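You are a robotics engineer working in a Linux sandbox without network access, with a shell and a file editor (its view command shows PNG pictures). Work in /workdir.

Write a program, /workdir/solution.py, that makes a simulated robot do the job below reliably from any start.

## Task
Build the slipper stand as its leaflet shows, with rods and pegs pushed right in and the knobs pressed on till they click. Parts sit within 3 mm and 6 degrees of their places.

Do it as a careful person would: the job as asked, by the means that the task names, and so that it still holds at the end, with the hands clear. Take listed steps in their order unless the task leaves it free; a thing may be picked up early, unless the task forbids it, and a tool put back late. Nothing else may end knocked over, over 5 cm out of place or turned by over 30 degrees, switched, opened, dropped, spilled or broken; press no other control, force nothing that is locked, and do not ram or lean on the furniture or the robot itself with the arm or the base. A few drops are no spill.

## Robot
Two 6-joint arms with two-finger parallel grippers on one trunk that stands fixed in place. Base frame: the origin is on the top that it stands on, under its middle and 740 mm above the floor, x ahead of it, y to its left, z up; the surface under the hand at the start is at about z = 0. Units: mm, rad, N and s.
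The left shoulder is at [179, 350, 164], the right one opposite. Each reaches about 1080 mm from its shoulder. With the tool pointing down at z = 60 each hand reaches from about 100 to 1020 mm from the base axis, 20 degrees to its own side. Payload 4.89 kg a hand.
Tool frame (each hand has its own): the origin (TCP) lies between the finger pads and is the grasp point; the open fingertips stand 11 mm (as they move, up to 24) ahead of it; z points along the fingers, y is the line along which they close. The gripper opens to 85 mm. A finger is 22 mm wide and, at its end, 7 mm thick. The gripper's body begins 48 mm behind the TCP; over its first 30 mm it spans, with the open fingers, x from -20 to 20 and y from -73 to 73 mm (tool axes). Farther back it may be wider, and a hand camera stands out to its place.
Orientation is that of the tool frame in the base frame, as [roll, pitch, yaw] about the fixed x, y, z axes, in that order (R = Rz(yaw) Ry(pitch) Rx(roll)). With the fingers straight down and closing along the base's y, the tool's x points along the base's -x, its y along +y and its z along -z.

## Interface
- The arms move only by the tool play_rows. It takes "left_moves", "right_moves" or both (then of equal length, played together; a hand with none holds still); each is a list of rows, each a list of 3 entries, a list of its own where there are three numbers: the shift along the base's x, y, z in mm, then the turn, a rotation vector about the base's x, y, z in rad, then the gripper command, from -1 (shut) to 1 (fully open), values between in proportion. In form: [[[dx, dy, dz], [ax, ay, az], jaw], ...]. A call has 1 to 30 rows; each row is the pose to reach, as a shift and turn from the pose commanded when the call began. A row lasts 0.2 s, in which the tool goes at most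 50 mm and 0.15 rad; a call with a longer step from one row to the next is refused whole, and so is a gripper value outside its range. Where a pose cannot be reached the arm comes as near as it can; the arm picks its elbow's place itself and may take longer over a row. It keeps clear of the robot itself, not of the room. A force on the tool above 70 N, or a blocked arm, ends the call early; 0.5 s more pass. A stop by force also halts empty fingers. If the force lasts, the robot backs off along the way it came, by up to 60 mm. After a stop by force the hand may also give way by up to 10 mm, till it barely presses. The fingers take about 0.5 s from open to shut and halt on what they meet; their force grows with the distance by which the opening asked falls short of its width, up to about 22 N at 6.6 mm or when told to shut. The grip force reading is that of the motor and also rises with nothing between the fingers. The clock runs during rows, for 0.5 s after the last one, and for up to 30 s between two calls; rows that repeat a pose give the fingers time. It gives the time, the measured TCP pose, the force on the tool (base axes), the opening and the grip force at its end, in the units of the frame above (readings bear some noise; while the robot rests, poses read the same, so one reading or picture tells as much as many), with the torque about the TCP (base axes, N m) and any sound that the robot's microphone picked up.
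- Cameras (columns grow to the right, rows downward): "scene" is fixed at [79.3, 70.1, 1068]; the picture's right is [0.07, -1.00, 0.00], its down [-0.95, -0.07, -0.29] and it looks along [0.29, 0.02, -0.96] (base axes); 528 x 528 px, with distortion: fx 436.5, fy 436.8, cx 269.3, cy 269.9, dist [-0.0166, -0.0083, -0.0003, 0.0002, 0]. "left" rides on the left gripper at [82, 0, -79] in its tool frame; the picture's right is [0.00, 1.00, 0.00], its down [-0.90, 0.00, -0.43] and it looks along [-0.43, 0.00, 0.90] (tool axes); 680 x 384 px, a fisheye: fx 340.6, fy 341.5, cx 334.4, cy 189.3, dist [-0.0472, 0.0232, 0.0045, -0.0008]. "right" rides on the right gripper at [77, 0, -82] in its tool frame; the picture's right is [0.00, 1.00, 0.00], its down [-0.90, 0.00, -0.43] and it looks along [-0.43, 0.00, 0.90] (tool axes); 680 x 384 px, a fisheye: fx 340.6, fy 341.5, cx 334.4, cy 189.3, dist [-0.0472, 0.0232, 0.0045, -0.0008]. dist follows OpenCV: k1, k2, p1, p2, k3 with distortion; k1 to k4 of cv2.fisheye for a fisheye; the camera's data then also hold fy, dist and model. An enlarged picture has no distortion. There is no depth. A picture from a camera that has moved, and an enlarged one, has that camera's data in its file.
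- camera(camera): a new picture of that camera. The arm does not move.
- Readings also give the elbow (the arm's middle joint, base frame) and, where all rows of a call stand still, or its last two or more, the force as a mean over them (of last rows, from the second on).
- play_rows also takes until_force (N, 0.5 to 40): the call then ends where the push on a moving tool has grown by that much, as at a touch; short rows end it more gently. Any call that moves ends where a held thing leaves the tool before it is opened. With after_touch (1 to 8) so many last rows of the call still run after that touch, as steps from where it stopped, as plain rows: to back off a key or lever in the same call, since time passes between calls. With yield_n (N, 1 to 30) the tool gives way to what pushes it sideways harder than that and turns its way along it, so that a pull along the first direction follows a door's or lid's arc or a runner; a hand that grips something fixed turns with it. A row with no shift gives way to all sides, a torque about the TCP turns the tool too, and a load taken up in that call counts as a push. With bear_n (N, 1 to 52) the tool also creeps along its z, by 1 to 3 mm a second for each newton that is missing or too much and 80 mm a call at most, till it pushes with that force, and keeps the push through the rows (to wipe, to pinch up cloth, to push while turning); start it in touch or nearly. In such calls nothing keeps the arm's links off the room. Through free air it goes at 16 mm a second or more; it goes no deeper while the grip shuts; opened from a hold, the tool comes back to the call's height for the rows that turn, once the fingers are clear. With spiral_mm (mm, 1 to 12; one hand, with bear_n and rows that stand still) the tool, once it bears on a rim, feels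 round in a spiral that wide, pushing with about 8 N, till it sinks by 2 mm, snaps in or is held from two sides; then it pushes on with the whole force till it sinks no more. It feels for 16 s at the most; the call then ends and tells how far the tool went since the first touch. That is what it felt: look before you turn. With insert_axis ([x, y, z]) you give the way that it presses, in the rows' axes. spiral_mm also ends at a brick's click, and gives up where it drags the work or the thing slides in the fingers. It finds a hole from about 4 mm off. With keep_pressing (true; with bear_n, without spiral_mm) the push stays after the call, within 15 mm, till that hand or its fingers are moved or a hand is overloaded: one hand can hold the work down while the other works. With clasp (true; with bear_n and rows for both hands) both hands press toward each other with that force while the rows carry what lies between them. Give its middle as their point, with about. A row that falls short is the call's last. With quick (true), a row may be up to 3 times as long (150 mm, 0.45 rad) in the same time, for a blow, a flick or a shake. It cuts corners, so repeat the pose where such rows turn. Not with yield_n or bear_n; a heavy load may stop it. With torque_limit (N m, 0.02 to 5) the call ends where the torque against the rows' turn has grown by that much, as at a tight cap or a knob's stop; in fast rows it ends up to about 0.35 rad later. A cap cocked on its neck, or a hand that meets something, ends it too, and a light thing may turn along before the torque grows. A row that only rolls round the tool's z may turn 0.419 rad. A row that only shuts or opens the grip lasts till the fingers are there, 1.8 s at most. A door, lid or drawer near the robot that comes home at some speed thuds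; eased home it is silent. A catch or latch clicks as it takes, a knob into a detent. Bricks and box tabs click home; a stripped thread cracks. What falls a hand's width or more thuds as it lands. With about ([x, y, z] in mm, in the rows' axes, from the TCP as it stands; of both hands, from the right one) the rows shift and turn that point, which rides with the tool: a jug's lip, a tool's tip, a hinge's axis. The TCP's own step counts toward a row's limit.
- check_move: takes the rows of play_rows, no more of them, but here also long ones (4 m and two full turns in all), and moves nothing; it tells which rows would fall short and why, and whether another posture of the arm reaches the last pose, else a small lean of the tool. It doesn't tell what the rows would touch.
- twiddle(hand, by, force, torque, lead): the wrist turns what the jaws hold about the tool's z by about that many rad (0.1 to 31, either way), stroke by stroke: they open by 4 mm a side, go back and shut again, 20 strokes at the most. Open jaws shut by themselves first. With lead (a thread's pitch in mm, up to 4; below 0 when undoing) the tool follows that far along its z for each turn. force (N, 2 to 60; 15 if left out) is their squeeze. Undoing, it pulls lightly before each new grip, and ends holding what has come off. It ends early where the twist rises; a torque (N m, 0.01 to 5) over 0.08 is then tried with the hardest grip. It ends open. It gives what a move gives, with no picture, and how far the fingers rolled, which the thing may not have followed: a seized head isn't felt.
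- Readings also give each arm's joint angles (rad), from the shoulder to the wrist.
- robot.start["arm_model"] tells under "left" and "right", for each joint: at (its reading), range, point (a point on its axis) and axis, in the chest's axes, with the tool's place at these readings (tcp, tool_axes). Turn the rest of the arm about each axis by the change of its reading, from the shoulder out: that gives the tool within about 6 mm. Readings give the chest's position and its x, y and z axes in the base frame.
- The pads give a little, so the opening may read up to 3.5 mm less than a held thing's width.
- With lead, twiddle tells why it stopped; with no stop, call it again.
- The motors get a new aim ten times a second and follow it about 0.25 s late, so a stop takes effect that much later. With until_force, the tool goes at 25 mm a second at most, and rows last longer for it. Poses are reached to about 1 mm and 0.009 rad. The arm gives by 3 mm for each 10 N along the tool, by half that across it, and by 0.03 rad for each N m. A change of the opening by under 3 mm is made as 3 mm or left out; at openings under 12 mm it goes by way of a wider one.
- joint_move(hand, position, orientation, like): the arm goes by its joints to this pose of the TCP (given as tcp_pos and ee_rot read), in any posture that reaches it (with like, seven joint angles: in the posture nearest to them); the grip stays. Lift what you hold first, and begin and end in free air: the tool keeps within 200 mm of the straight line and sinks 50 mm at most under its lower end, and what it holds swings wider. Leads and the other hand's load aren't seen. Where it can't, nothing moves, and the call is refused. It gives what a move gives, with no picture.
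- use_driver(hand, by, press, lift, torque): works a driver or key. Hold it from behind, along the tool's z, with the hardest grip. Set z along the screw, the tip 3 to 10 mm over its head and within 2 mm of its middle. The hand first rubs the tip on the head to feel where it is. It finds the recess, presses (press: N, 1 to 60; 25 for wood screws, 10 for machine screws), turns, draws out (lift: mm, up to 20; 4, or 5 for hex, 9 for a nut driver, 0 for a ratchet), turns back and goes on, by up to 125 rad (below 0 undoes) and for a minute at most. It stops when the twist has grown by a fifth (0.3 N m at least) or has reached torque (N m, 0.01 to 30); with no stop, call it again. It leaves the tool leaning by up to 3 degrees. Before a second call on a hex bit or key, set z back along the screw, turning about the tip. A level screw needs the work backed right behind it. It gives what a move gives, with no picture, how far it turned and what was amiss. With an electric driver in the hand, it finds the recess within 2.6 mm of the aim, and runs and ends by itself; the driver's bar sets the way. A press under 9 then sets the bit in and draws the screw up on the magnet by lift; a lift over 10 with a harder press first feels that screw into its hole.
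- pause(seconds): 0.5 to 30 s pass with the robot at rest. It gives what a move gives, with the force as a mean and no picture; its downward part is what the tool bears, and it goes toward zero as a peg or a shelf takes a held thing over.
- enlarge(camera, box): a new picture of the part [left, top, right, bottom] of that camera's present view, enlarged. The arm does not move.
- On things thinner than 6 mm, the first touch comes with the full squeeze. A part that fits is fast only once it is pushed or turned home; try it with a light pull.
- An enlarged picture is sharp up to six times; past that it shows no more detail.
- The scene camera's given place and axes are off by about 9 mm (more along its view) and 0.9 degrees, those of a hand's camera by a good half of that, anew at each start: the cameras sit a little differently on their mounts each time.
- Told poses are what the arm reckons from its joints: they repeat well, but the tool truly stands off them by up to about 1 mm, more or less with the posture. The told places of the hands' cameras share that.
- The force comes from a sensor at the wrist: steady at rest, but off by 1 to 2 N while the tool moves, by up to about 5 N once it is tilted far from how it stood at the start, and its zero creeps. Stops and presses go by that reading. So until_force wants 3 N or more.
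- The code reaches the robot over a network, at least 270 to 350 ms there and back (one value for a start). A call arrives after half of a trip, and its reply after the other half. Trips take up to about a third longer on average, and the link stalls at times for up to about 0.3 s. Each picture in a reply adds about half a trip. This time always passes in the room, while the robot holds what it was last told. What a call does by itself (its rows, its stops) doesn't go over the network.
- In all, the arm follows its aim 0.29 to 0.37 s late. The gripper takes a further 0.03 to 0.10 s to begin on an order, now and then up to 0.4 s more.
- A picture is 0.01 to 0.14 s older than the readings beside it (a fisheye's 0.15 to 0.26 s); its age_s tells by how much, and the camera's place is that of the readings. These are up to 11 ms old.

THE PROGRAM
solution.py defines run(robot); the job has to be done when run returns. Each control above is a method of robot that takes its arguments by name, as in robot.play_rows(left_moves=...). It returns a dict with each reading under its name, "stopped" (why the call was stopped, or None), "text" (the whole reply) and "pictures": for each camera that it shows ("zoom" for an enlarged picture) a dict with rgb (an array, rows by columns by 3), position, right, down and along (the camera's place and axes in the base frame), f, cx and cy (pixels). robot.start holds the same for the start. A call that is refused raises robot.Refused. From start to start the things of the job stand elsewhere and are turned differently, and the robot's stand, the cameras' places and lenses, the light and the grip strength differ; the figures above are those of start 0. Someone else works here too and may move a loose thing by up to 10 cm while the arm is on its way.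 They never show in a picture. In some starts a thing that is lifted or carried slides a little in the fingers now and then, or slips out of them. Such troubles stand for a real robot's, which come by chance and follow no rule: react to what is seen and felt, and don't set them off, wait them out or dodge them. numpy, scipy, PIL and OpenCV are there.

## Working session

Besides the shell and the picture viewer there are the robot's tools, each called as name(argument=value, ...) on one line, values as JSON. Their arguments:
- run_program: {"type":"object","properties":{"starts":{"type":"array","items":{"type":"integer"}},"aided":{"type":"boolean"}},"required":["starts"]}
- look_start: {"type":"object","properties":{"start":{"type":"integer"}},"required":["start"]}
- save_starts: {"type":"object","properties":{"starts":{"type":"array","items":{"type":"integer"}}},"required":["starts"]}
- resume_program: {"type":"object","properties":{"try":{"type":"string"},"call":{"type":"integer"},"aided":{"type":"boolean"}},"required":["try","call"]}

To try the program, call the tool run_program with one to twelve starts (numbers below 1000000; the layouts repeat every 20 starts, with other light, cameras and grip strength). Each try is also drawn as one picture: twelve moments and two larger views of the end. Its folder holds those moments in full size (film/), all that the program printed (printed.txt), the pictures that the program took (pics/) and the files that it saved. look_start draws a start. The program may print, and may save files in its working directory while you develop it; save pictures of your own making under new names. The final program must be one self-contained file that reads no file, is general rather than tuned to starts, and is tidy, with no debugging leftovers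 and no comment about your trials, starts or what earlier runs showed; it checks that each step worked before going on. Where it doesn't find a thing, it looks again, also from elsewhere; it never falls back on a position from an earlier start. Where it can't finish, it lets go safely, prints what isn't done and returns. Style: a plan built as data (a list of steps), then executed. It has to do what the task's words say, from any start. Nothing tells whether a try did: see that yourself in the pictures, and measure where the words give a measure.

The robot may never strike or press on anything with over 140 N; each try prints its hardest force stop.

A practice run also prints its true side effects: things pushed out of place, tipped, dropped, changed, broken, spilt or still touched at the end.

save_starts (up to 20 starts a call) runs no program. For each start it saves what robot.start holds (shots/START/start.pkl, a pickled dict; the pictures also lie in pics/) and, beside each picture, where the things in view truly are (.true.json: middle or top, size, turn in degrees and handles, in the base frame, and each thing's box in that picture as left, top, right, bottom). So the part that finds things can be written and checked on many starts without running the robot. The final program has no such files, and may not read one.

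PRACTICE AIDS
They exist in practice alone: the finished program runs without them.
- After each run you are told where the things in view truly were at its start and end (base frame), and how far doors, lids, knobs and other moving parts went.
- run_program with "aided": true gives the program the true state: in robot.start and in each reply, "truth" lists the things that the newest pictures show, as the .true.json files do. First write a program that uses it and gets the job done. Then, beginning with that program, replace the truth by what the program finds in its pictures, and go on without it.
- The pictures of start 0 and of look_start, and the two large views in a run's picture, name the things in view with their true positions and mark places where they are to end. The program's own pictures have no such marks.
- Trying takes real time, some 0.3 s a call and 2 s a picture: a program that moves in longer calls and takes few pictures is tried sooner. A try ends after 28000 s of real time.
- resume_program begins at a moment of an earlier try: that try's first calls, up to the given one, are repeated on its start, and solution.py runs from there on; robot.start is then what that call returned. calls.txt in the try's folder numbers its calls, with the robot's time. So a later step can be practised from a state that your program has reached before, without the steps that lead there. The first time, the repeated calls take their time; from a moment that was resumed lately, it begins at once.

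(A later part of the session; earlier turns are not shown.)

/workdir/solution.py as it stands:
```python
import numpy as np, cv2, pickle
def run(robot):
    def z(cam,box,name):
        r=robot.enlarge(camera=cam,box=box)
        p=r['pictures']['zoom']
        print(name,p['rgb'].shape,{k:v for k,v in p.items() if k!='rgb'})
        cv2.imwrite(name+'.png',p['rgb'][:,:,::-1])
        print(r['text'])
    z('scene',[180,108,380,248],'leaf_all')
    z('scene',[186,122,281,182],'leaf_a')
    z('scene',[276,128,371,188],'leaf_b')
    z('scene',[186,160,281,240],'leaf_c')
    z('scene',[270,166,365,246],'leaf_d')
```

run_program(starts=[0], aided=true)

```text
start 0: the program ran to its end; ended at 3 s after 5 calls; force stops 0; side effects: none; picture: runs/002_start0/film.png
truly, at the start (base frame, mm): slipper stand base middle [355.0, 124.0, 12.0], turned -25.0 degrees; heel plate middle [436.0, 367.0, 20.0], turned -93.0 degrees; cross rail middle [388.0, -201.0, 20.0], turned -93.0 degrees; slipper sign middle [460.0, -145.0, 22.0], turned -93.0 degrees; side board middle [439.0, 539.0, 86.0], turned -93.0 degrees; brass rod middle [277.0, -199.0, 22.0], turned -3.0 degrees; locking peg middle [310.0, 353.0, 22.0], turned 178.0 degrees; side board middle [436.0, 479.0, 86.0], turned -93.0 degrees; brass rod middle [322.0, -201.0, 22.0], turned -3.0 degrees; locking peg middle [454.0, -285.0, 22.0], turned -174.0 degrees; rod knob middle [319.0, 515.0, 22.0], turned -2.0 degrees; rod knob middle [316.0, 445.0, 22.0], turned -2.0 degrees; slipper stand leaflet middle [606.0, 104.0, 133.0], turned -93.0 degrees; board tray middle [399.0, 429.0, 11.0], turned -93.0 degrees; rod tray middle [369.0, -201.0, 10.0], turned -93.0 degrees
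truly, at the end (base frame, mm): slipper stand base middle [355.0, 124.0, 12.0], turned -25.0 degrees; heel plate middle [436.0, 367.0, 20.0], turned -93.0 degrees; cross rail middle [388.0, -201.0, 20.0], turned -93.0 degrees; slipper sign middle [460.0, -145.0, 22.0], turned -93.0 degrees; side board middle [439.0, 539.0, 86.0], turned -93.0 degrees; brass rod middle [277.0, -199.0, 22.0], turned -3.0 degrees; locking peg middle [310.0, 353.0, 22.0], turned 178.0 degrees; side board middle [436.0, 479.0, 86.0], turned -93.0 degrees; brass rod middle [322.0, -201.0, 22.0], turned -3.0 degrees; locking peg middle [454.0, -285.0, 22.0], turned -174.0 degrees; rod knob middle [319.0, 515.0, 22.0], turned -2.0 degrees; rod knob middle [316.0, 445.0, 22.0], turned -2.0 degrees; slipper stand leaflet middle [606.0, 104.0, 133.0], turned -93.0 degrees; board tray middle [399.0, 429.0, 11.0], turned -93.0 degrees; rod tray middle [369.0, -201.0, 10.0], turned -93.0 degrees
leaf_all (528, 528, 3) {'position': array([  79.3,   70.1, 1068. ]), 'right': array([ 0.0698, -0.9976,  0.    ]), 'down': array([-0.9536, -0.0667, -0.2935]), 'along': array([ 0.2928,  0.0205, -0.956 ]), 'f': 1148.6, 'cx': 235.7, 'cy': 506.3, 'age_s': 0.112}
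2.63 times; it has an f, cx and cy of its own
leaf_a (528, 528, 3) {'position': array([  79.3,   70.1, 1068. ]), 'right': array([ 0.0698, -0.9976,  0.    ]), 'down': array([-0.9536, -0.0667, -0.2935]), 'along': array([ 0.2928,  0.0205, -0.956 ]), 'f': 2418.5, 'cx': 462.9, 'cy': 917.9, 'age_s': 0.095}
5.54 times; it has an f, cx and cy of its own
leaf_b (528, 528, 3) {'position': array([  79.3,   70.1, 1068. ]), 'right': array([ 0.0698, -0.9976,  0.    ]), 'down': array([-0.9536, -0.0667, -0.2935]), 'along': array([ 0.2928,  0.0205, -0.956 ]), 'f': 2420.6, 'cx': -37.3, 'cy': 884.9, 'age_s': 0.106}
5.55 times; it has an f, cx and cy of its own
leaf_c (528, 528, 3) {'position': array([  79.3,   70.1, 1068. ]), 'right': array([ 0.0698, -0.9976,  0.    ]), 'down': array([-0.9536, -0.0667, -0.2935]), 'along': array([ 0.2928,  0.0205, -0.956 ]), 'f': 2420.6, 'cx': 462.8, 'cy': 651.6, 'age_s': 0.099}
5.55 times; it has an f, cx and cy of its own
leaf_d (528, 528, 3) {'position': array([  79.3,   70.1, 1068. ]), 'right': array([ 0.0698, -0.9976,  0.    ]), 'down': array([-0.9536, -0.0667, -0.2935]), 'along': array([ 0.2928,  0.0205, -0.956 ]), 'f': 2422.8, 'cx': -3.8, 'cy': 618.7, 'age_s': 0.106}
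5.55 times; it has an f, cx and cy of its own
```

```bash
cd /workdir; ls -R runs/002_start0 | head -40; cd runs/002_start0; python3 -c "
from PIL import Image
W=Image.new('RGB',(1056,1056))
for j,n in enumerate('abcd'):
    W.paste(Image.open(f'leaf_{n}.png'),((j%2)*528,(j//2)*528))
W.resize((1800,1800),Image.LANCZOS).save('/tmp/m.png')
"
```

```text
runs/002_start0:
calls.txt
film
film.png
leaf_a.png
leaf_all.png
leaf_b.png
leaf_c.png
leaf_d.png
pics
printed.txt
solution.py

runs/002_start0/film:
00_0s.png
01_0s.png
02_0s.png
03_0s.png
04_0s.png
05_0s.png
06_3s.png
07_3s.png
08_3s.png
09_3s.png
10_3s.png
11_3s.png

runs/002_start0/pics:
000_left.json
000_left.png
000_right.json
000_right.png
000_scene.json
000_scene.png
001_zoom.json
001_zoom.png
002_zoom.json
002_zoom.png
003_zoom.json
003_zoom.png
```

View /tmp/m.png

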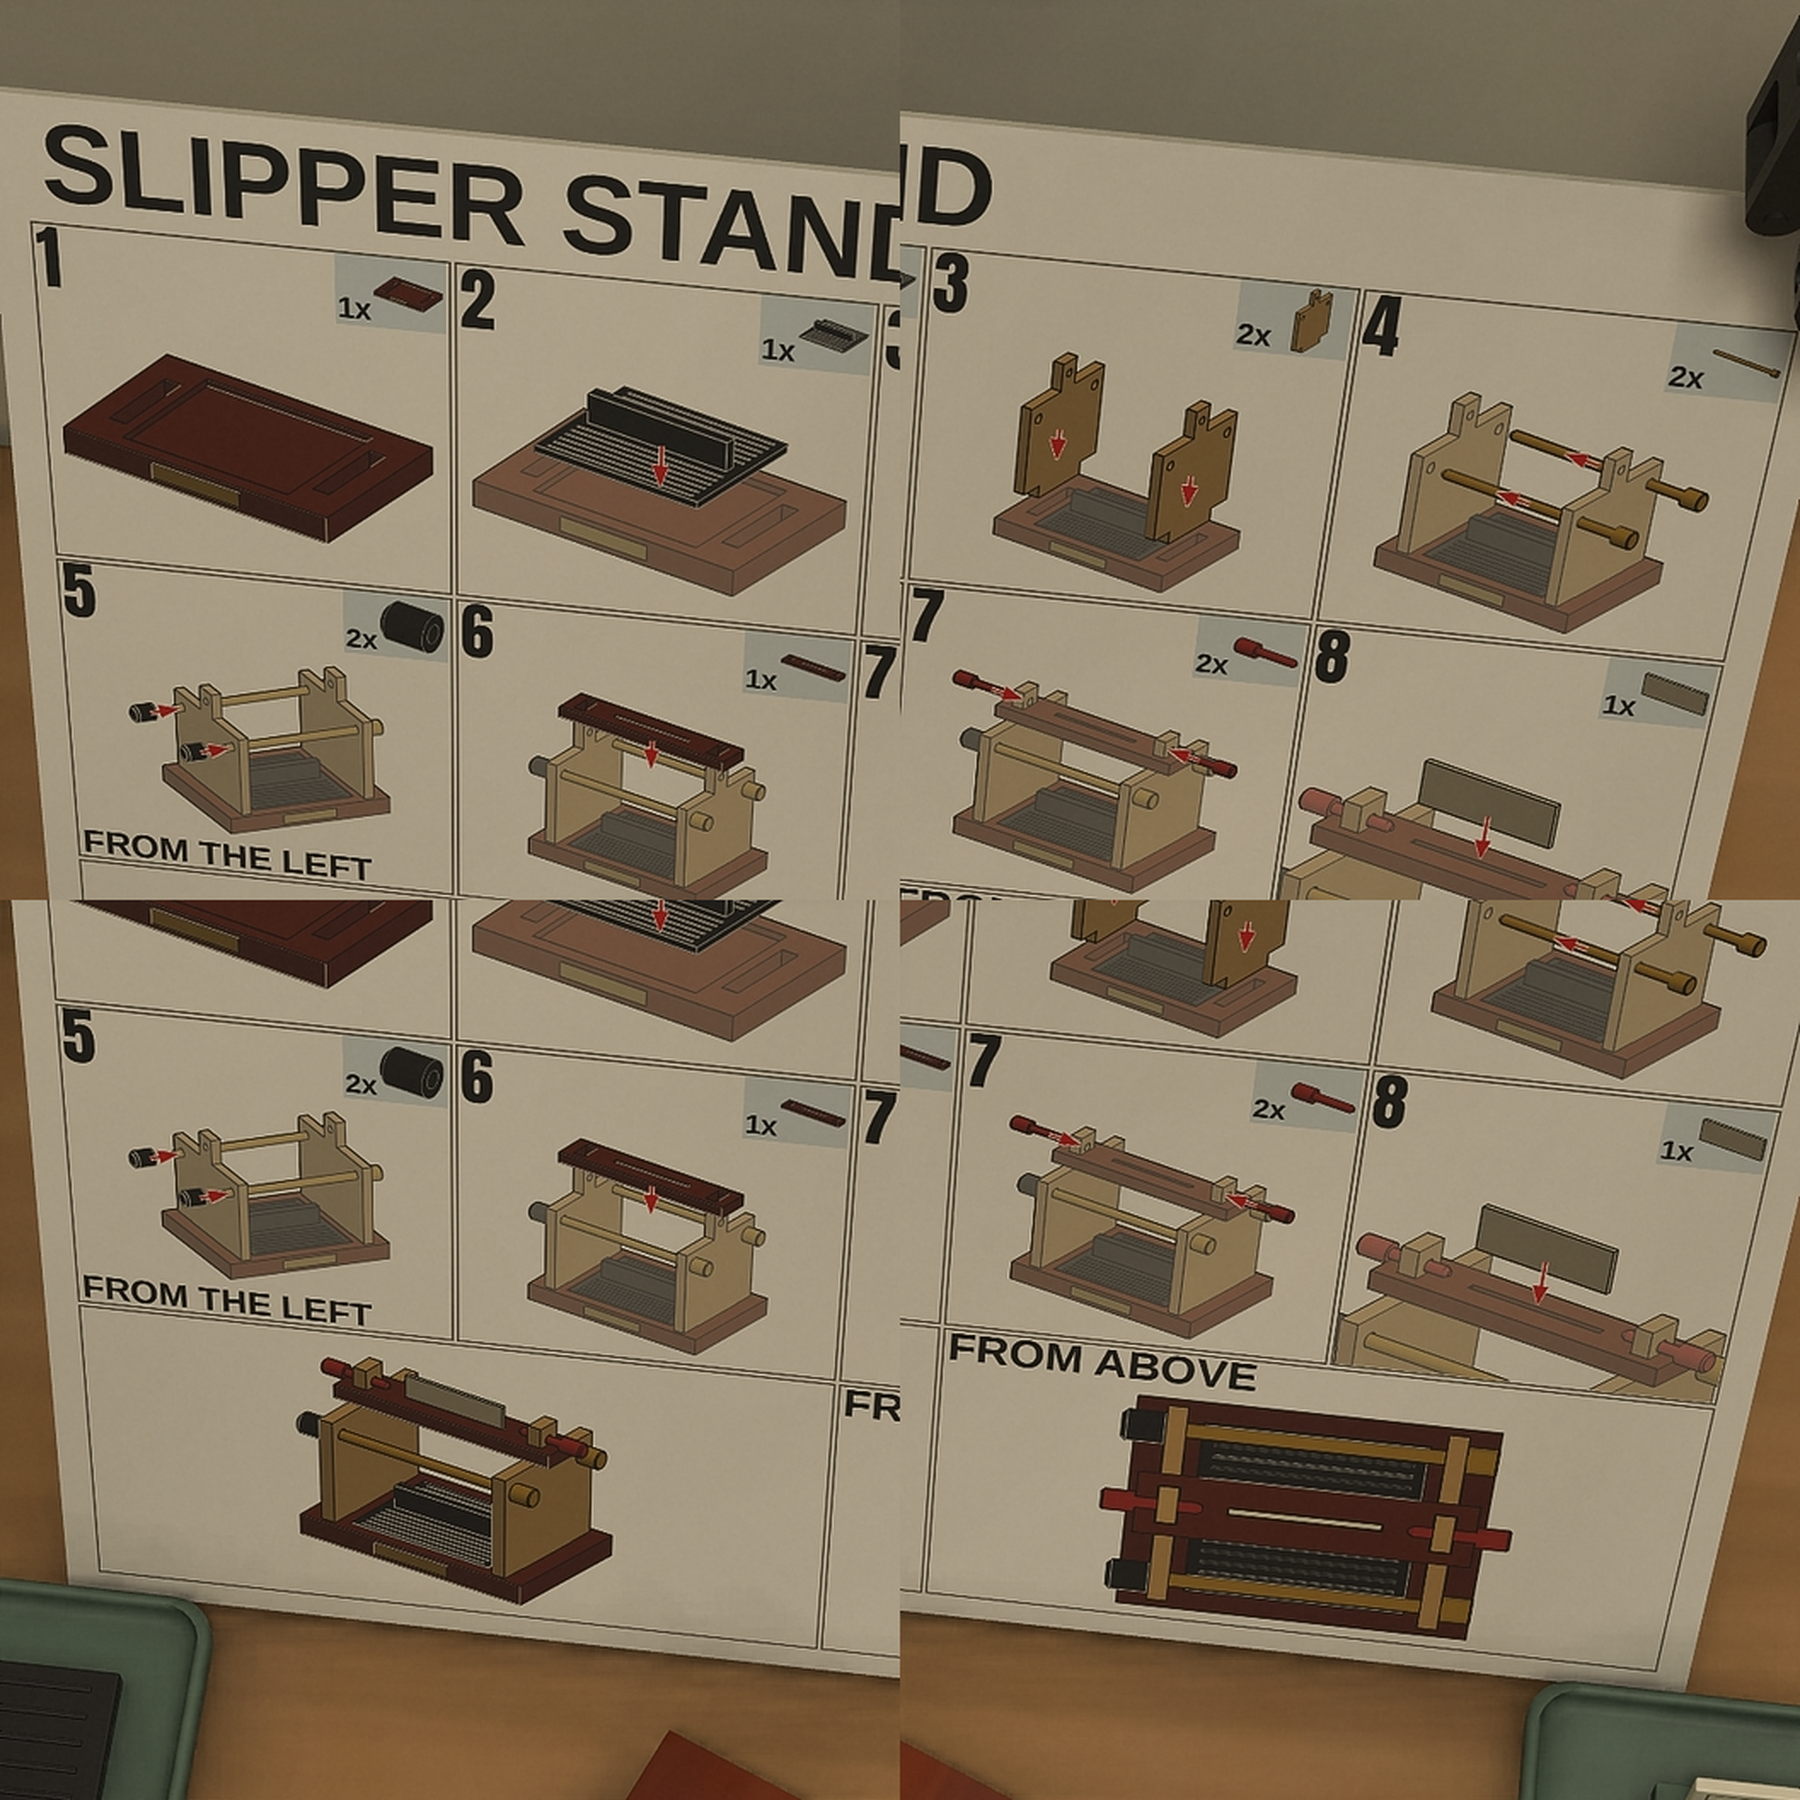

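View /workdir/runs/002_start0/film.png

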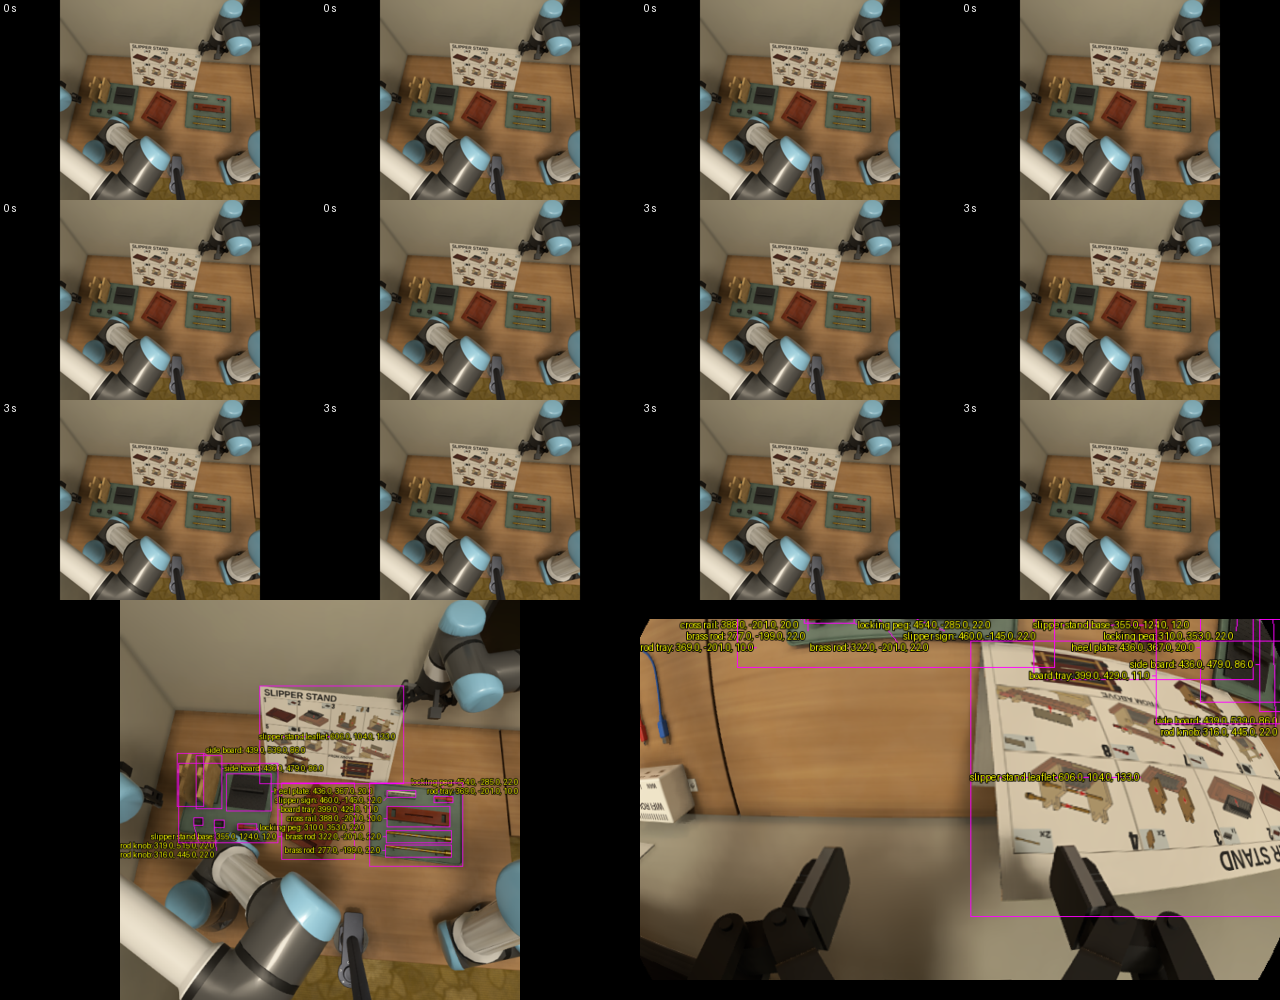

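```bash
cd /workdir
cat > lib0.py <<'E'
import numpy as np, cv2, pickle, time
from scipy.spatial.transform import Rotation as Rot
def Rz(a): return Rot.from_euler('z',a).as_matrix()
DOWN=np.diag([-1.,1,-1])
def tool(yaw=0,tilt=0):
    return Rz(np.radians(yaw))@Rot.from_euler('y',np.radians(tilt)).as_matrix()@DOWN
class B:
    def __init__(s,robot):
        s.r=robot; s.last=robot.start
        s.p={h:np.array(robot.start[h+'_tcp_pos'],float) for h in('left','right')}
        s.R={h:Rot.from_euler('xyz',robot.start[h+'_ee_rot']).as_matrix() for h in('left','right')}
        s.j={h:1. for h in('left','right')}
        s.shots=[]
    def go(s,h,p,R=None,j=None,step=40,**kw):
        p=np.array(p,float); R=s.R[h] if R is None else R; j=s.j[h] if j is None else j
        d=p-s.p[h]; rv=Rot.from_matrix(R@s.R[h].T).as_rotvec()
        n=int(max(1,np.ceil(np.linalg.norm(d)/step),np.ceil(np.linalg.norm(rv)/0.14)))
        rows=[[list(d*k/n),list(rv*k/n),j] for k in range(1,n+1)]
        t=time.time()
        r=s.r.play_rows(**{h+'_moves':rows},**kw)
        s.p[h]=p; s.R[h]=R; s.j[h]=j; s.last=r
        return r
    def shot(s,h,name,box=None):
        r=s.r.camera(camera=h) if box is None else s.r.enlarge(camera=h,box=box)
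        p=r['pictures'][h if box is None else 'zoom']
        cv2.imwrite(name+'.png',p['rgb'][:,:,::-1])
        pickle.dump(dict(pic=p,hand=h,tcp=s.last.get(h+'_tcp_pos'),rot=s.last.get(h+'_ee_rot'),truth=r.get('truth')),open(name+'.pkl','wb'))
        return r
E
cat lib0.py > solution.py; cat >> solution.py <<'E'
def run(robot):
    b=B(robot)
    t=time.time()
    r=b.go('right',[450,-139,380])
    print(time.time()-t); print(r['text']); print(r.keys(), r['pictures'].keys()); print(str(r.get('truth'))[:600])
    r=b.go('right',[370,-200,200],tool(0))
    print(r['text'][:600])
    t=time.time();r=b.shot('right','a0');print(time.time()-t, r['text'], r.keys())
    t=time.time();r=b.shot('right','a1',[0,0,680,384]);print(time.time()-t,r['text'], {k:v for k,v in r['pictures']['zoom'].items() if k!='rgb'},r['pictures']['zoom']['rgb'].shape)
    r=b.shot('right','a2',[170,0,510,192]);print(r['text'], {k:v for k,v in r['pictures']['zoom'].items() if k!='rgb'},r['pictures']['zoom']['rgb'].shape)
    r=b.shot('right','a3',[500,20,620,100]);print(r['text'], {k:v for k,v in r['pictures']['zoom'].items() if k!='rgb'},r['pictures']['zoom']['rgb'].shape)
    r=b.go('right',[355,124,200],tool(-25))
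    r=b.shot('right','a4')
    r=b.shot('right','a5',[170,0,510,192])
E
```

```text
(no output)
```

run_program(starts=[0], aided=true)

```text
start 0: the program ran to its end; ended at 10 s after 9 calls; force stops 0; side effects: none; picture: runs/003_start0/film.png
truly, at the start (base frame, mm): slipper stand base middle [355.0, 124.0, 12.0], turned -25.0 degrees; heel plate middle [436.0, 367.0, 20.0], turned -93.0 degrees; cross rail middle [388.0, -201.0, 20.0], turned -93.0 degrees; slipper sign middle [460.0, -145.0, 22.0], turned -93.0 degrees; side board middle [439.0, 539.0, 86.0], turned -93.0 degrees; brass rod middle [277.0, -199.0, 22.0], turned -3.0 degrees; locking peg middle [310.0, 353.0, 22.0], turned 178.0 degrees; side board middle [436.0, 479.0, 86.0], turned -93.0 degrees; brass rod middle [322.0, -201.0, 22.0], turned -3.0 degrees; locking peg middle [454.0, -285.0, 22.0], turned -174.0 degrees; rod knob middle [319.0, 515.0, 22.0], turned -2.0 degrees; rod knob middle [316.0, 445.0, 22.0], turned -2.0 degrees; slipper stand leaflet middle [606.0, 104.0, 133.0], turned -93.0 degrees; board tray middle [399.0, 429.0, 11.0], turned -93.0 degrees; rod tray middle [369.0, -201.0, 10.0], turned -93.0 degrees
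truly, at the end (base frame, mm): slipper stand base middle [355.0, 124.0, 12.0], turned -25.0 degrees; heel plate middle [436.0, 367.0, 20.0], turned -93.0 degrees; cross rail middle [388.0, -201.0, 20.0], turned -93.0 degrees; slipper sign middle [460.0, -145.0, 22.0], turned -93.0 degrees; side board middle [439.0, 539.0, 86.0], turned -93.0 degrees; brass rod middle [277.0, -199.0, 22.0], turned -3.0 degrees; locking peg middle [310.0, 353.0, 22.0], turned 178.0 degrees; side board middle [436.0, 479.0, 86.0], turned -93.0 degrees; brass rod middle [322.0, -201.0, 22.0], turned -3.0 degrees; locking peg middle [454.0, -285.0, 22.0], turned -174.0 degrees; rod knob middle [319.0, 515.0, 22.0], turned -2.0 degrees; rod knob middle [316.0, 445.0, 22.0], turned -2.0 degrees; slipper stand leaflet middle [606.0, 104.0, 133.0], turned -93.0 degrees; board tray middle [399.0, 429.0, 11.0], turned -93.0 degrees; rod tray middle [369.0, -201.0, 10.0], turned -93.0 degrees
t angles', 'left_elbow', 'right_tcp_pos', 'right_ee_rot', 'right_contact_force', 'right_ft_torque', 'right_gripper_width', 'right_finger_force', 'right_joint angles', 'right_elbow', "right joints allow a turn about the tool's z of", 'chest position', 'chest axes', 'truth', 'pictures']) dict_keys([])
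[{'name': 'slipper stand base', 'centre': [355.0, 124.0, 12.0], 'size': [210.0, 150.0, 24.0], 'yaw': -25.0, 'tilt': 0, 'foot_top_z': [0.0, 24.0]}, {'name': 'heel plate', 'centre': [436.0, 367.0, 20.0], 'size': [130.0, 120.0, 30.0], 'yaw': -93.0, 'tilt': 0, 'foot_top_z': [5.0, 35.0]}, {'name': 'cross rail', 'centre': [388.0, -201.0, 20.0], 'size': [200.0, 44.0, 14.0], 'yaw': -93.0, 'tilt': 0, 'foot_top_z': [13.0, 27.0]}, {'name': 'slipper sign', 'centre': [460.0, -145.0, 22.0], 'size': [90.0, 4.0, 32.0], 'yaw': -93.0, 'tilt': 0, 'foot_top_z': [6.0, 38.0]}, {'name': 'side board', 'centre': [439.
t: 4.1
left_tcp_pos: [289.8, 547.0, 303.8]
left_ee_rot: [-3.14, 0.0, 3.141]
left_contact_force: [0.0, 0.2, 0.0]
left_ft_torque: [-0.03, 0.01, 0.0]
left_gripper_width: 85.1
left_finger_force: 0.1
left_joint angles: [-1.04, -0.667, 0.0, 2.115, 1.447, 1.571, -1.04]
left_elbow: [-67.0, 190.0, 498.1]
right_tcp_pos: [370.0, -200.2, 200.4]
right_ee_rot: [3.14, 0.0, 3.14]
right_contact_force: [0.2, -0.5, -0.3]
right_ft_torque: [0.06, 0.01, 0.0]
right_gripper_width: 85.1
right_finger_force: 0.0
right_joint angles: [0.255, -0.272, 0.0, 2.183, 1.911, 1.569, 0.258]
right_elbow: [-51.9, -441.9, 573.1]
righ
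1.2579586505889893 taken dict_keys(['stopped', 'text', 'taken', 'truth', 'pictures'])
1.4333975315093994 0.47 times; it has an f, cx and cy of its own {'position': array([ 293.1, -200.4,  280.7]), 'right': array([ 3.2e-03,  1.0e+00, -6.0e-04]), 'down': array([ 0.9032, -0.0026,  0.4292]), 'along': array([ 0.4292, -0.002 , -0.9032]), 'f': 158.5, 'cx': 339.9, 'cy': 339.9, 'age_s': 0.194} (680, 680, 3)
1.57 times; it has an f, cx and cy of its own {'position': array([ 293.1, -200.4,  280.7]), 'right': array([ 3.2e-03,  1.0e+00, -6.0e-04]), 'down': array([ 0.9032, -0.0027,  0.4292]), 'along': array([ 0.4292, -0.0019, -0.9032]), 'f': 534.2, 'cx': 325.9, 'cy': 527.7, 'age_s': 0.201} (680, 680, 3)
2.58 times; it has an f, cx and cy of its own {'position': array([ 293.1, -200.4,  280.7]), 'right': array([ 3.2e-03,  1.0e+00, -6.0e-04]), 'down': array([ 0.9032, -0.0026,  0.4292]), 'along': array([ 0.4292, -0.0019, -0.9032]), 'f': 879.3, 'cx': -484.5, 'cy': 814.2, 'age_s': 0.175} (680, 680, 3)
```

```bash
cd /workdir/runs/003_start0; head -30 printed.txt | cut -c1-400; cat calls.txt; cat > /workdir/mont.py <<'E'
import sys
from PIL import Image
out='/tmp/m.png'; cols=int(sys.argv[1]); fs=sys.argv[2:]
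ims=[Image.open(f).convert('RGB') for f in fs]
w=max(i.width for i in ims); 
rows=[ims[i:i+cols] for i in range(0,len(ims),cols)]
hs=[max(i.height for i in r) for r in rows]
W=Image.new('RGB',(w*cols,sum(hs)))
y=0
for r,h in zip(rows,hs):
    for k,i in enumerate(r): W.paste(i,(k*w,y))
    y+=h
W.save(out)
E
python3 /workdir/mont.py 3 a1.png a2.png a3.png a0.png a4.png a5.png
```

```text
0.68572998046875
t: 1.9
left_tcp_pos: [289.8, 547.0, 303.8]
left_ee_rot: [-3.14, -0.002, 3.141]
left_contact_force: [0.2, 0.2, 0.0]
left_ft_torque: [-0.03, 0.03, 0.0]
left_gripper_width: 85.1
left_finger_force: 0.0
left_joint angles: [-1.04, -0.667, 0.0, 2.115, 1.447, 1.571, -1.04]
left_elbow: [-67.0, 190.0, 498.1]
right_tcp_pos: [450.2, -138.9, 379.4]
right_ee_rot: [-3.141, 0.002, 3.14]
right_contact_force: [-0.1, -0.5, 0.0]
right_ft_torque: [0.06, -0.02, 0.0]
right_gripper_width: 85.1
right_finger_force: 0.1
right_joint angles: [0.342, -0.068, 0.0, 1.553, 1.487, 1.571, 0.344]
right_elbow: [30.1, -423.0, 588.1]
right joints allow a turn about the tool's z of: [2.618, -3.316]
chest position: [-0.1, 0.1, 164.0]
chest axes: [[1.0, -0.0001, 0.0], [0.0001, 1.0, 0.0], [0.0, 0.0, 1.0]]
dict_keys(['stopped', 'text', 't', 'left_tcp_pos', 'left_ee_rot', 'left_contact_force', 'left_ft_torque', 'left_gripper_width', 'left_finger_force', 'left_joint angles', 'left_elbow', 'right_tcp_pos', 'right_ee_rot', 'right_contact_force', 'right_ft_torque', 'right_gripper_width', 'right_finger_force', 'right_joint angles', 'right_elbow', "right joints allow a turn about the tool's z of", 'chest p
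[{'name': 'slipper stand base', 'centre': [355.0, 124.0, 12.0], 'size': [210.0, 150.0, 24.0], 'yaw': -25.0, 'tilt': 0, 'foot_top_z': [0.0, 24.0]}, {'name': 'heel plate', 'centre': [436.0, 367.0, 20.0], 'size': [130.0, 120.0, 30.0], 'yaw': -93.0, 'tilt': 0, 'foot_top_z': [5.0, 35.0]}, {'name': 'cross rail', 'centre': [388.0, -201.0, 20.0], 'size': [200.0, 44.0, 14.0], 'yaw': -93.0, 'tilt': 0, 'foot
t: 4.1
left_tcp_pos: [289.8, 547.0, 303.8]
left_ee_rot: [-3.14, 0.0, 3.141]
left_contact_force: [0.0, 0.2, 0.0]
left_ft_torque: [-0.03, 0.01, 0.0]
left_gripper_width: 85.1
left_finger_force: 0.1
1 1.9 s play_rows
2 4.1 s play_rows
3 4.5 s camera
4 5.0 s enlarge
5 5.5 s enlarge
6 6.1 s enlarge
7 9.2 s play_rows
8 9.6 s camera
9 10.1 s enlarge
```

View /tmp/m.png

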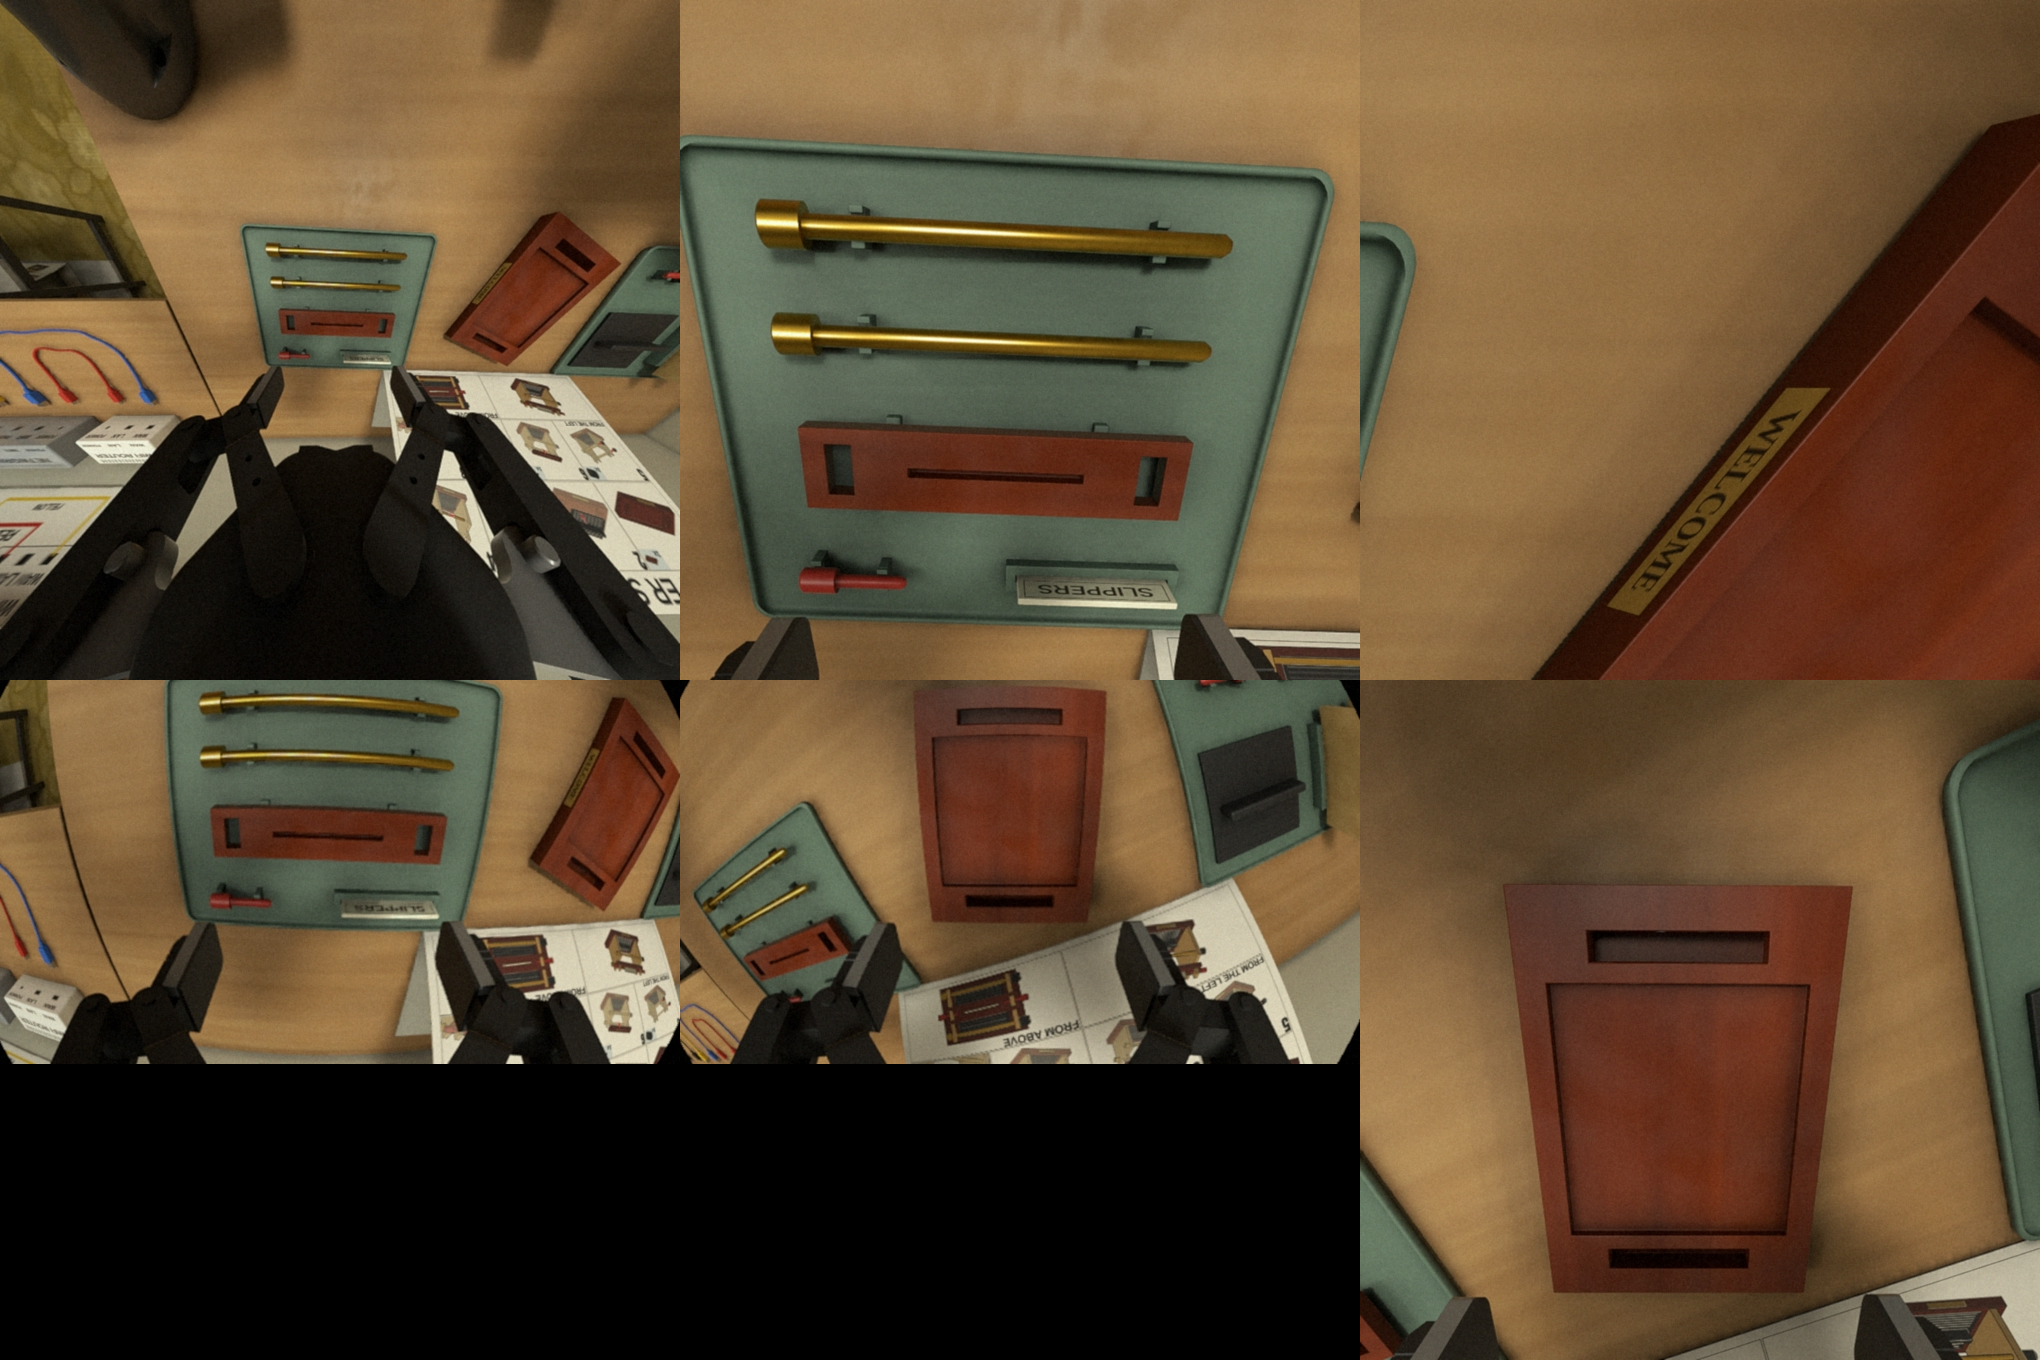

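```bash
cd /workdir; python3 -c "
import pickle,numpy as np
from scipy.spatial.transform import Rotation as Rot
for i in range(20):
    d=pickle.load(open(f'shots/{i}/start.pkl','rb'))
    s=''
    for h in ('left','right'):
        m=d['arm_model'][h]; p=d['pictures'][h]
        R=Rot.from_euler('xyz',d[h+'_ee_rot']).as_matrix()
        s+=f\"{m['point'][0]} cam {np.round(R.T@(p['position']-d[h+'_tcp_pos']),1)} al {np.round(R.T@p['along'],3)} f {p['f']} {p['rgb'].shape[:2]} {p['model'][:4]}| \"
    print(i,s,d['chest position'])
"
```

```text
0 [60.0, 420.0, 0.0] cam [ 81.5   0.6 -79. ] al [-0.429 -0.001  0.903] f 340.6 (384, 680) fish| [60.0, -420.0, 0.0] cam [ 76.7  -0.3 -81.2] al [-0.429 -0.001  0.903] f 340.6 (384, 680) fish|  [-0.1, 0.1, 164.0]
1 [60.0, 420.0, 0.0] cam [ 76.5   1.2 -81. ] al [-0.431  0.     0.902] f 340.6 (384, 680) fish| [60.0, -420.0, 0.0] cam [ 76.8  -0.6 -81.1] al [-0.43   0.001  0.903] f 340.6 (384, 680) fish|  [-0.1, 0.1, 164.0]
2 [60.0, 420.0, 0.0] cam [ 75.8  -0.2 -81. ] al [-0.431 -0.     0.902] f 340.6 (384, 680) fish| [60.0, -420.0, 0.0] cam [ 77.4  -0.2 -81.1] al [-0.431 -0.001  0.902] f 340.6 (384, 680) fish|  [0.0, 0.0, 164.0]
3 [60.0, 420.0, 0.0] cam [ 77.8  -0.3 -81. ] al [-0.43  -0.001  0.903] f 340.6 (384, 680) fish| [60.0, -420.0, 0.0] cam [ 76.5   0.1 -81.2] al [-0.429 -0.003  0.903] f 340.6 (384, 680) fish|  [0.1, 0.1, 164.0]
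4 [60.0, 420.0, 0.0] cam [ 76.6  -0.9 -80.8] al [-0.43  -0.     0.903] f 340.6 (384, 680) fish| [60.0, -420.0, 0.0] cam [ 77.6  -0.  -80.9] al [-0.431 -0.     0.903] f 340.6 (384, 680) fish|  [0.0, -0.0, 163.8]
5 [60.0, 420.0, 0.0] cam [ 78.1   0.2 -80.7] al [-0.433 -0.001  0.901] f 340.6 (384, 680) fish| [60.0, -420.0, 0.0] cam [ 76.6   0.3 -81.2] al [-0.433 -0.001  0.901] f 340.6 (384, 680) fish|  [-0.0, -0.0, 164.0]
6 [60.0, 420.0, 0.0] cam [ 77.6   0.4 -81. ] al [-0.43   0.003  0.903] f 340.6 (384, 680) fish| [60.0, -420.0, 0.0] cam [ 76.7  -0.2 -81.6] al [-0.43   0.003  0.903] f 340.6 (384, 680) fish|  [0.0, -0.1, 163.9]
7 [60.0, 420.0, 0.0] cam [ 76.8   0.9 -81. ] al [-0.43   0.002  0.903] f 340.6 (384, 680) fish| [60.0, -420.0, 0.0] cam [ 76.2  -0.3 -81.1] al [-0.429  0.001  0.903] f 340.6 (384, 680) fish|  [0.0, -0.0, 164.2]
8 [60.0, 420.0, 0.0] cam [ 77.4  -0.5 -80.9] al [-0.432 -0.001  0.902] f 340.6 (384, 680) fish| [60.0, -420.0, 0.0] cam [ 82.2   0.6 -78.5] al [-0.431 -0.001  0.902] f 340.6 (384, 680) fish|  [-0.1, 0.2, 163.9]
9 [60.0, 420.0, 0.0] cam [ 77.1   0.6 -80.9] al [-0.429  0.001  0.903] f 340.6 (384, 680) fish| [60.0, -420.0, 0.0] cam [ 77.   -0.3 -80.9] al [-0.429 -0.     0.903] f 340.6 (384, 680) fish|  [0.1, 0.1, 163.9]
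10 [60.0, 420.0, 0.0] cam [ 77.8   0.4 -80.9] al [-0.431 -0.001  0.902] f 340.6 (384, 680) fish| [60.0, -420.0, 0.0] cam [ 76.2   0.2 -81. ] al [-0.432 -0.     0.902] f 340.6 (384, 680) fish|  [0.1, 0.1, 164.1]
11 [60.0, 420.0, 0.0] cam [ 76.   -0.8 -80.8] al [-0.43   0.001  0.903] f 340.6 (384, 680) fish| [60.0, -420.0, 0.0] cam [ 77.6   0.1 -81.2] al [-0.431  0.001  0.902] f 340.6 (384, 680) fish|  [-0.1, 0.0, 164.0]
12 [60.0, 420.0, 0.0] cam [ 76.6   0.8 -81.2] al [-0.43   0.004  0.903] f 340.6 (384, 680) fish| [60.0, -420.0, 0.0] cam [ 77.2  -0.3 -81.2] al [-0.431  0.002  0.903] f 340.6 (384, 680) fish|  [-0.0, -0.1, 164.0]
13 [60.0, 420.0, 0.0] cam [ 77.4  -0.8 -81.1] al [-0.429 -0.     0.903] f 340.6 (384, 680) fish| [60.0, -420.0, 0.0] cam [ 76.8   0.6 -81.1] al [-0.429 -0.002  0.903] f 340.6 (384, 680) fish|  [-0.0, -0.0, 164.1]
14 [60.0, 420.0, 0.0] cam [ 76.8   0.7 -80.8] al [-0.432 -0.     0.902] f 340.6 (384, 680) fish| [60.0, -420.0, 0.0] cam [ 76.8  -0.6 -81.3] al [-0.432  0.001  0.902] f 340.6 (384, 680) fish|  [-0.1, -0.1, 164.1]
15 [60.0, 420.0, 0.0] cam [ 76.5   0.8 -80.9] al [-0.43   0.001  0.903] f 340.6 (384, 680) fish| [60.0, -420.0, 0.0] cam [ 77.1  -0.4 -81.1] al [-0.43  -0.001  0.903] f 340.6 (384, 680) fish|  [0.1, -0.0, 163.8]
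16 [60.0, 420.0, 0.0] cam [ 76.8  -0.6 -81. ] al [-0.431  0.002  0.902] f 340.6 (384, 680) fish| [60.0, -420.0, 0.0] cam [ 77.2   0.4 -81.4] al [-0.43   0.001  0.903] f 340.6 (384, 680) fish|  [0.0, -0.1, 163.9]
17 [60.0, 420.0, 0.0] cam [ 77.6  -0.7 -80.9] al [-0.43   0.     0.903] f 340.6 (384, 680) fish| [60.0, -420.0, 0.0] cam [ 76.7   0.3 -80.9] al [-0.429  0.     0.903] f 340.6 (384, 680) fish|  [-0.1, 0.0, 164.1]
18 [60.0, 420.0, 0.0] cam [ 78.3  -0.8 -80.8] al [-0.432  0.     0.902] f 340.6 (384, 680) fish| [60.0, -420.0, 0.0] cam [ 76.6   0.7 -81.2] al [-0.43  -0.001  0.903] f 340.6 (384, 680) fish|  [0.1, -0.2, 164.0]
19 [60.0, 420.0, 0.0] cam [ 76.7  -0.4 -81.3] al [-0.43  -0.     0.903] f 340.6 (384, 680) fish| [60.0, -420.0, 0.0] cam [ 77.7   0.  -80.9] al [-0.431  0.     0.902] f 340.6 (384, 680) fish|  [-0.1, -0.1, 164.2]
```

```bash
cd /workdir; cat >> lib0.py <<'E'
def fish(pic,P):
    d=np.atleast_2d(P)-pic['position']; x=d@pic['right'];y=d@pic['down'];z=d@pic['along']
    r=np.hypot(x,y)+1e-9; th=np.arctan2(r,z); k=pic['dist']
    td=th*(1+k[0]*th**2+k[1]*th**4+k[2]*th**6+k[3]*th**8)
    return np.c_[pic['cx']+pic['f']*td*x/r,pic['cy']+pic['fy']*td*y/r]
def view(b,h,target,dist,yaw,tilt,half,name,up=12):
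    """camera looks at target, `up` degrees above its axis"""
    R=tool(yaw,tilt); a=np.radians(25.5-up)
    dirt=np.array([-np.sin(a),0,np.cos(a)])
    cam=np.array(target,float)-R@dirt*dist
    tcp=cam-R@np.array([77,0,-81.])
    if abs(((yaw-b.yaw[h]))) >120: 
        b.go(h,(tcp+b.p[h])/2,tool((yaw+b.yaw[h])/2,tilt))
    b.yaw[h]=yaw
    r=b.go(h,tcp,R)
    if r['stopped']: print(name,'STOP',r['stopped'])
    e=np.array(r[h+'_tcp_pos'])-tcp
    if np.linalg.norm(e)>2: print(name,'short',e,r['text'][-300:])
    cy=189.3-340*np.radians(up); w=340*np.arctan(half/dist)
    box=[334-w,max(0,cy-w),334+w,cy+w]
    b.shot(h,name,[int(v) for v in box])
E
cat lib0.py > solution.py; cat >> solution.py <<'E'
def run(robot):
    b=B(robot); b.yaw=dict(left=0,right=0)
    b.go('right',[450,-139,380])
    h='right'
    view(b,h,[277,-285,22],150,0,0,25,'rodhead')
    view(b,h,[277,-105,22],150,0,0,25,'rodtip')
    view(b,h,[388,-280,22],150,0,0,30,'railend')
    view(b,h,[388,-201,22],150,0,0,55,'railmid')
    view(b,h,[454,-285,22],150,0,0,40,'peg')
    view(b,h,[460,-145,22],170,0,-10,60,'sign')
    view(b,h,[454,-285,22],170,-80,-20,40,'peg2')
    view(b,h,[388,-201,22],220,-40,-30,110,'rail2')
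    b.go(h,[400,-200,300],tool(0)); b.yaw[h]=0
    for k,(y,t) in enumerate([(0,0),(60,0),(120,0),(-60,0),(-110,0),(0,-25),(70,-25)]):
        view(b,h,[355,124,24],300,y,t,135,'baseR%d'%k)
    view(b,h,[425,91,24],150,-25,0,55,'slot')
    b.go(h,[400,-250,300],tool(0)); b.yaw[h]=0
    h='left'
    b.go(h,[350,400,330])
    view(b,h,[436,367,20],230,0,0,90,'plate')
    view(b,h,[436,479,110],300,85,-35,100,'board')
    view(b,h,[436,479,150],200,85,-35,75,'board2')
    b.go(h,[350,350,300],tool(40))
    view(b,h,[316,445,22],170,60,-20,25,'knob')
    view(b,h,[310,353,22],150,0,0,40,'pegL')
    b.go(h,[350,350,300],tool(0))
    for k,(y,t) in enumerate([(0,0),(60,0),(120,0),(-60,0),(-110,0),(0,-25),(-70,-25)]):
        view(b,h,[355,124,24],300,y,t,135,'baseL%d'%k)
E
```

```text
(no output)
```

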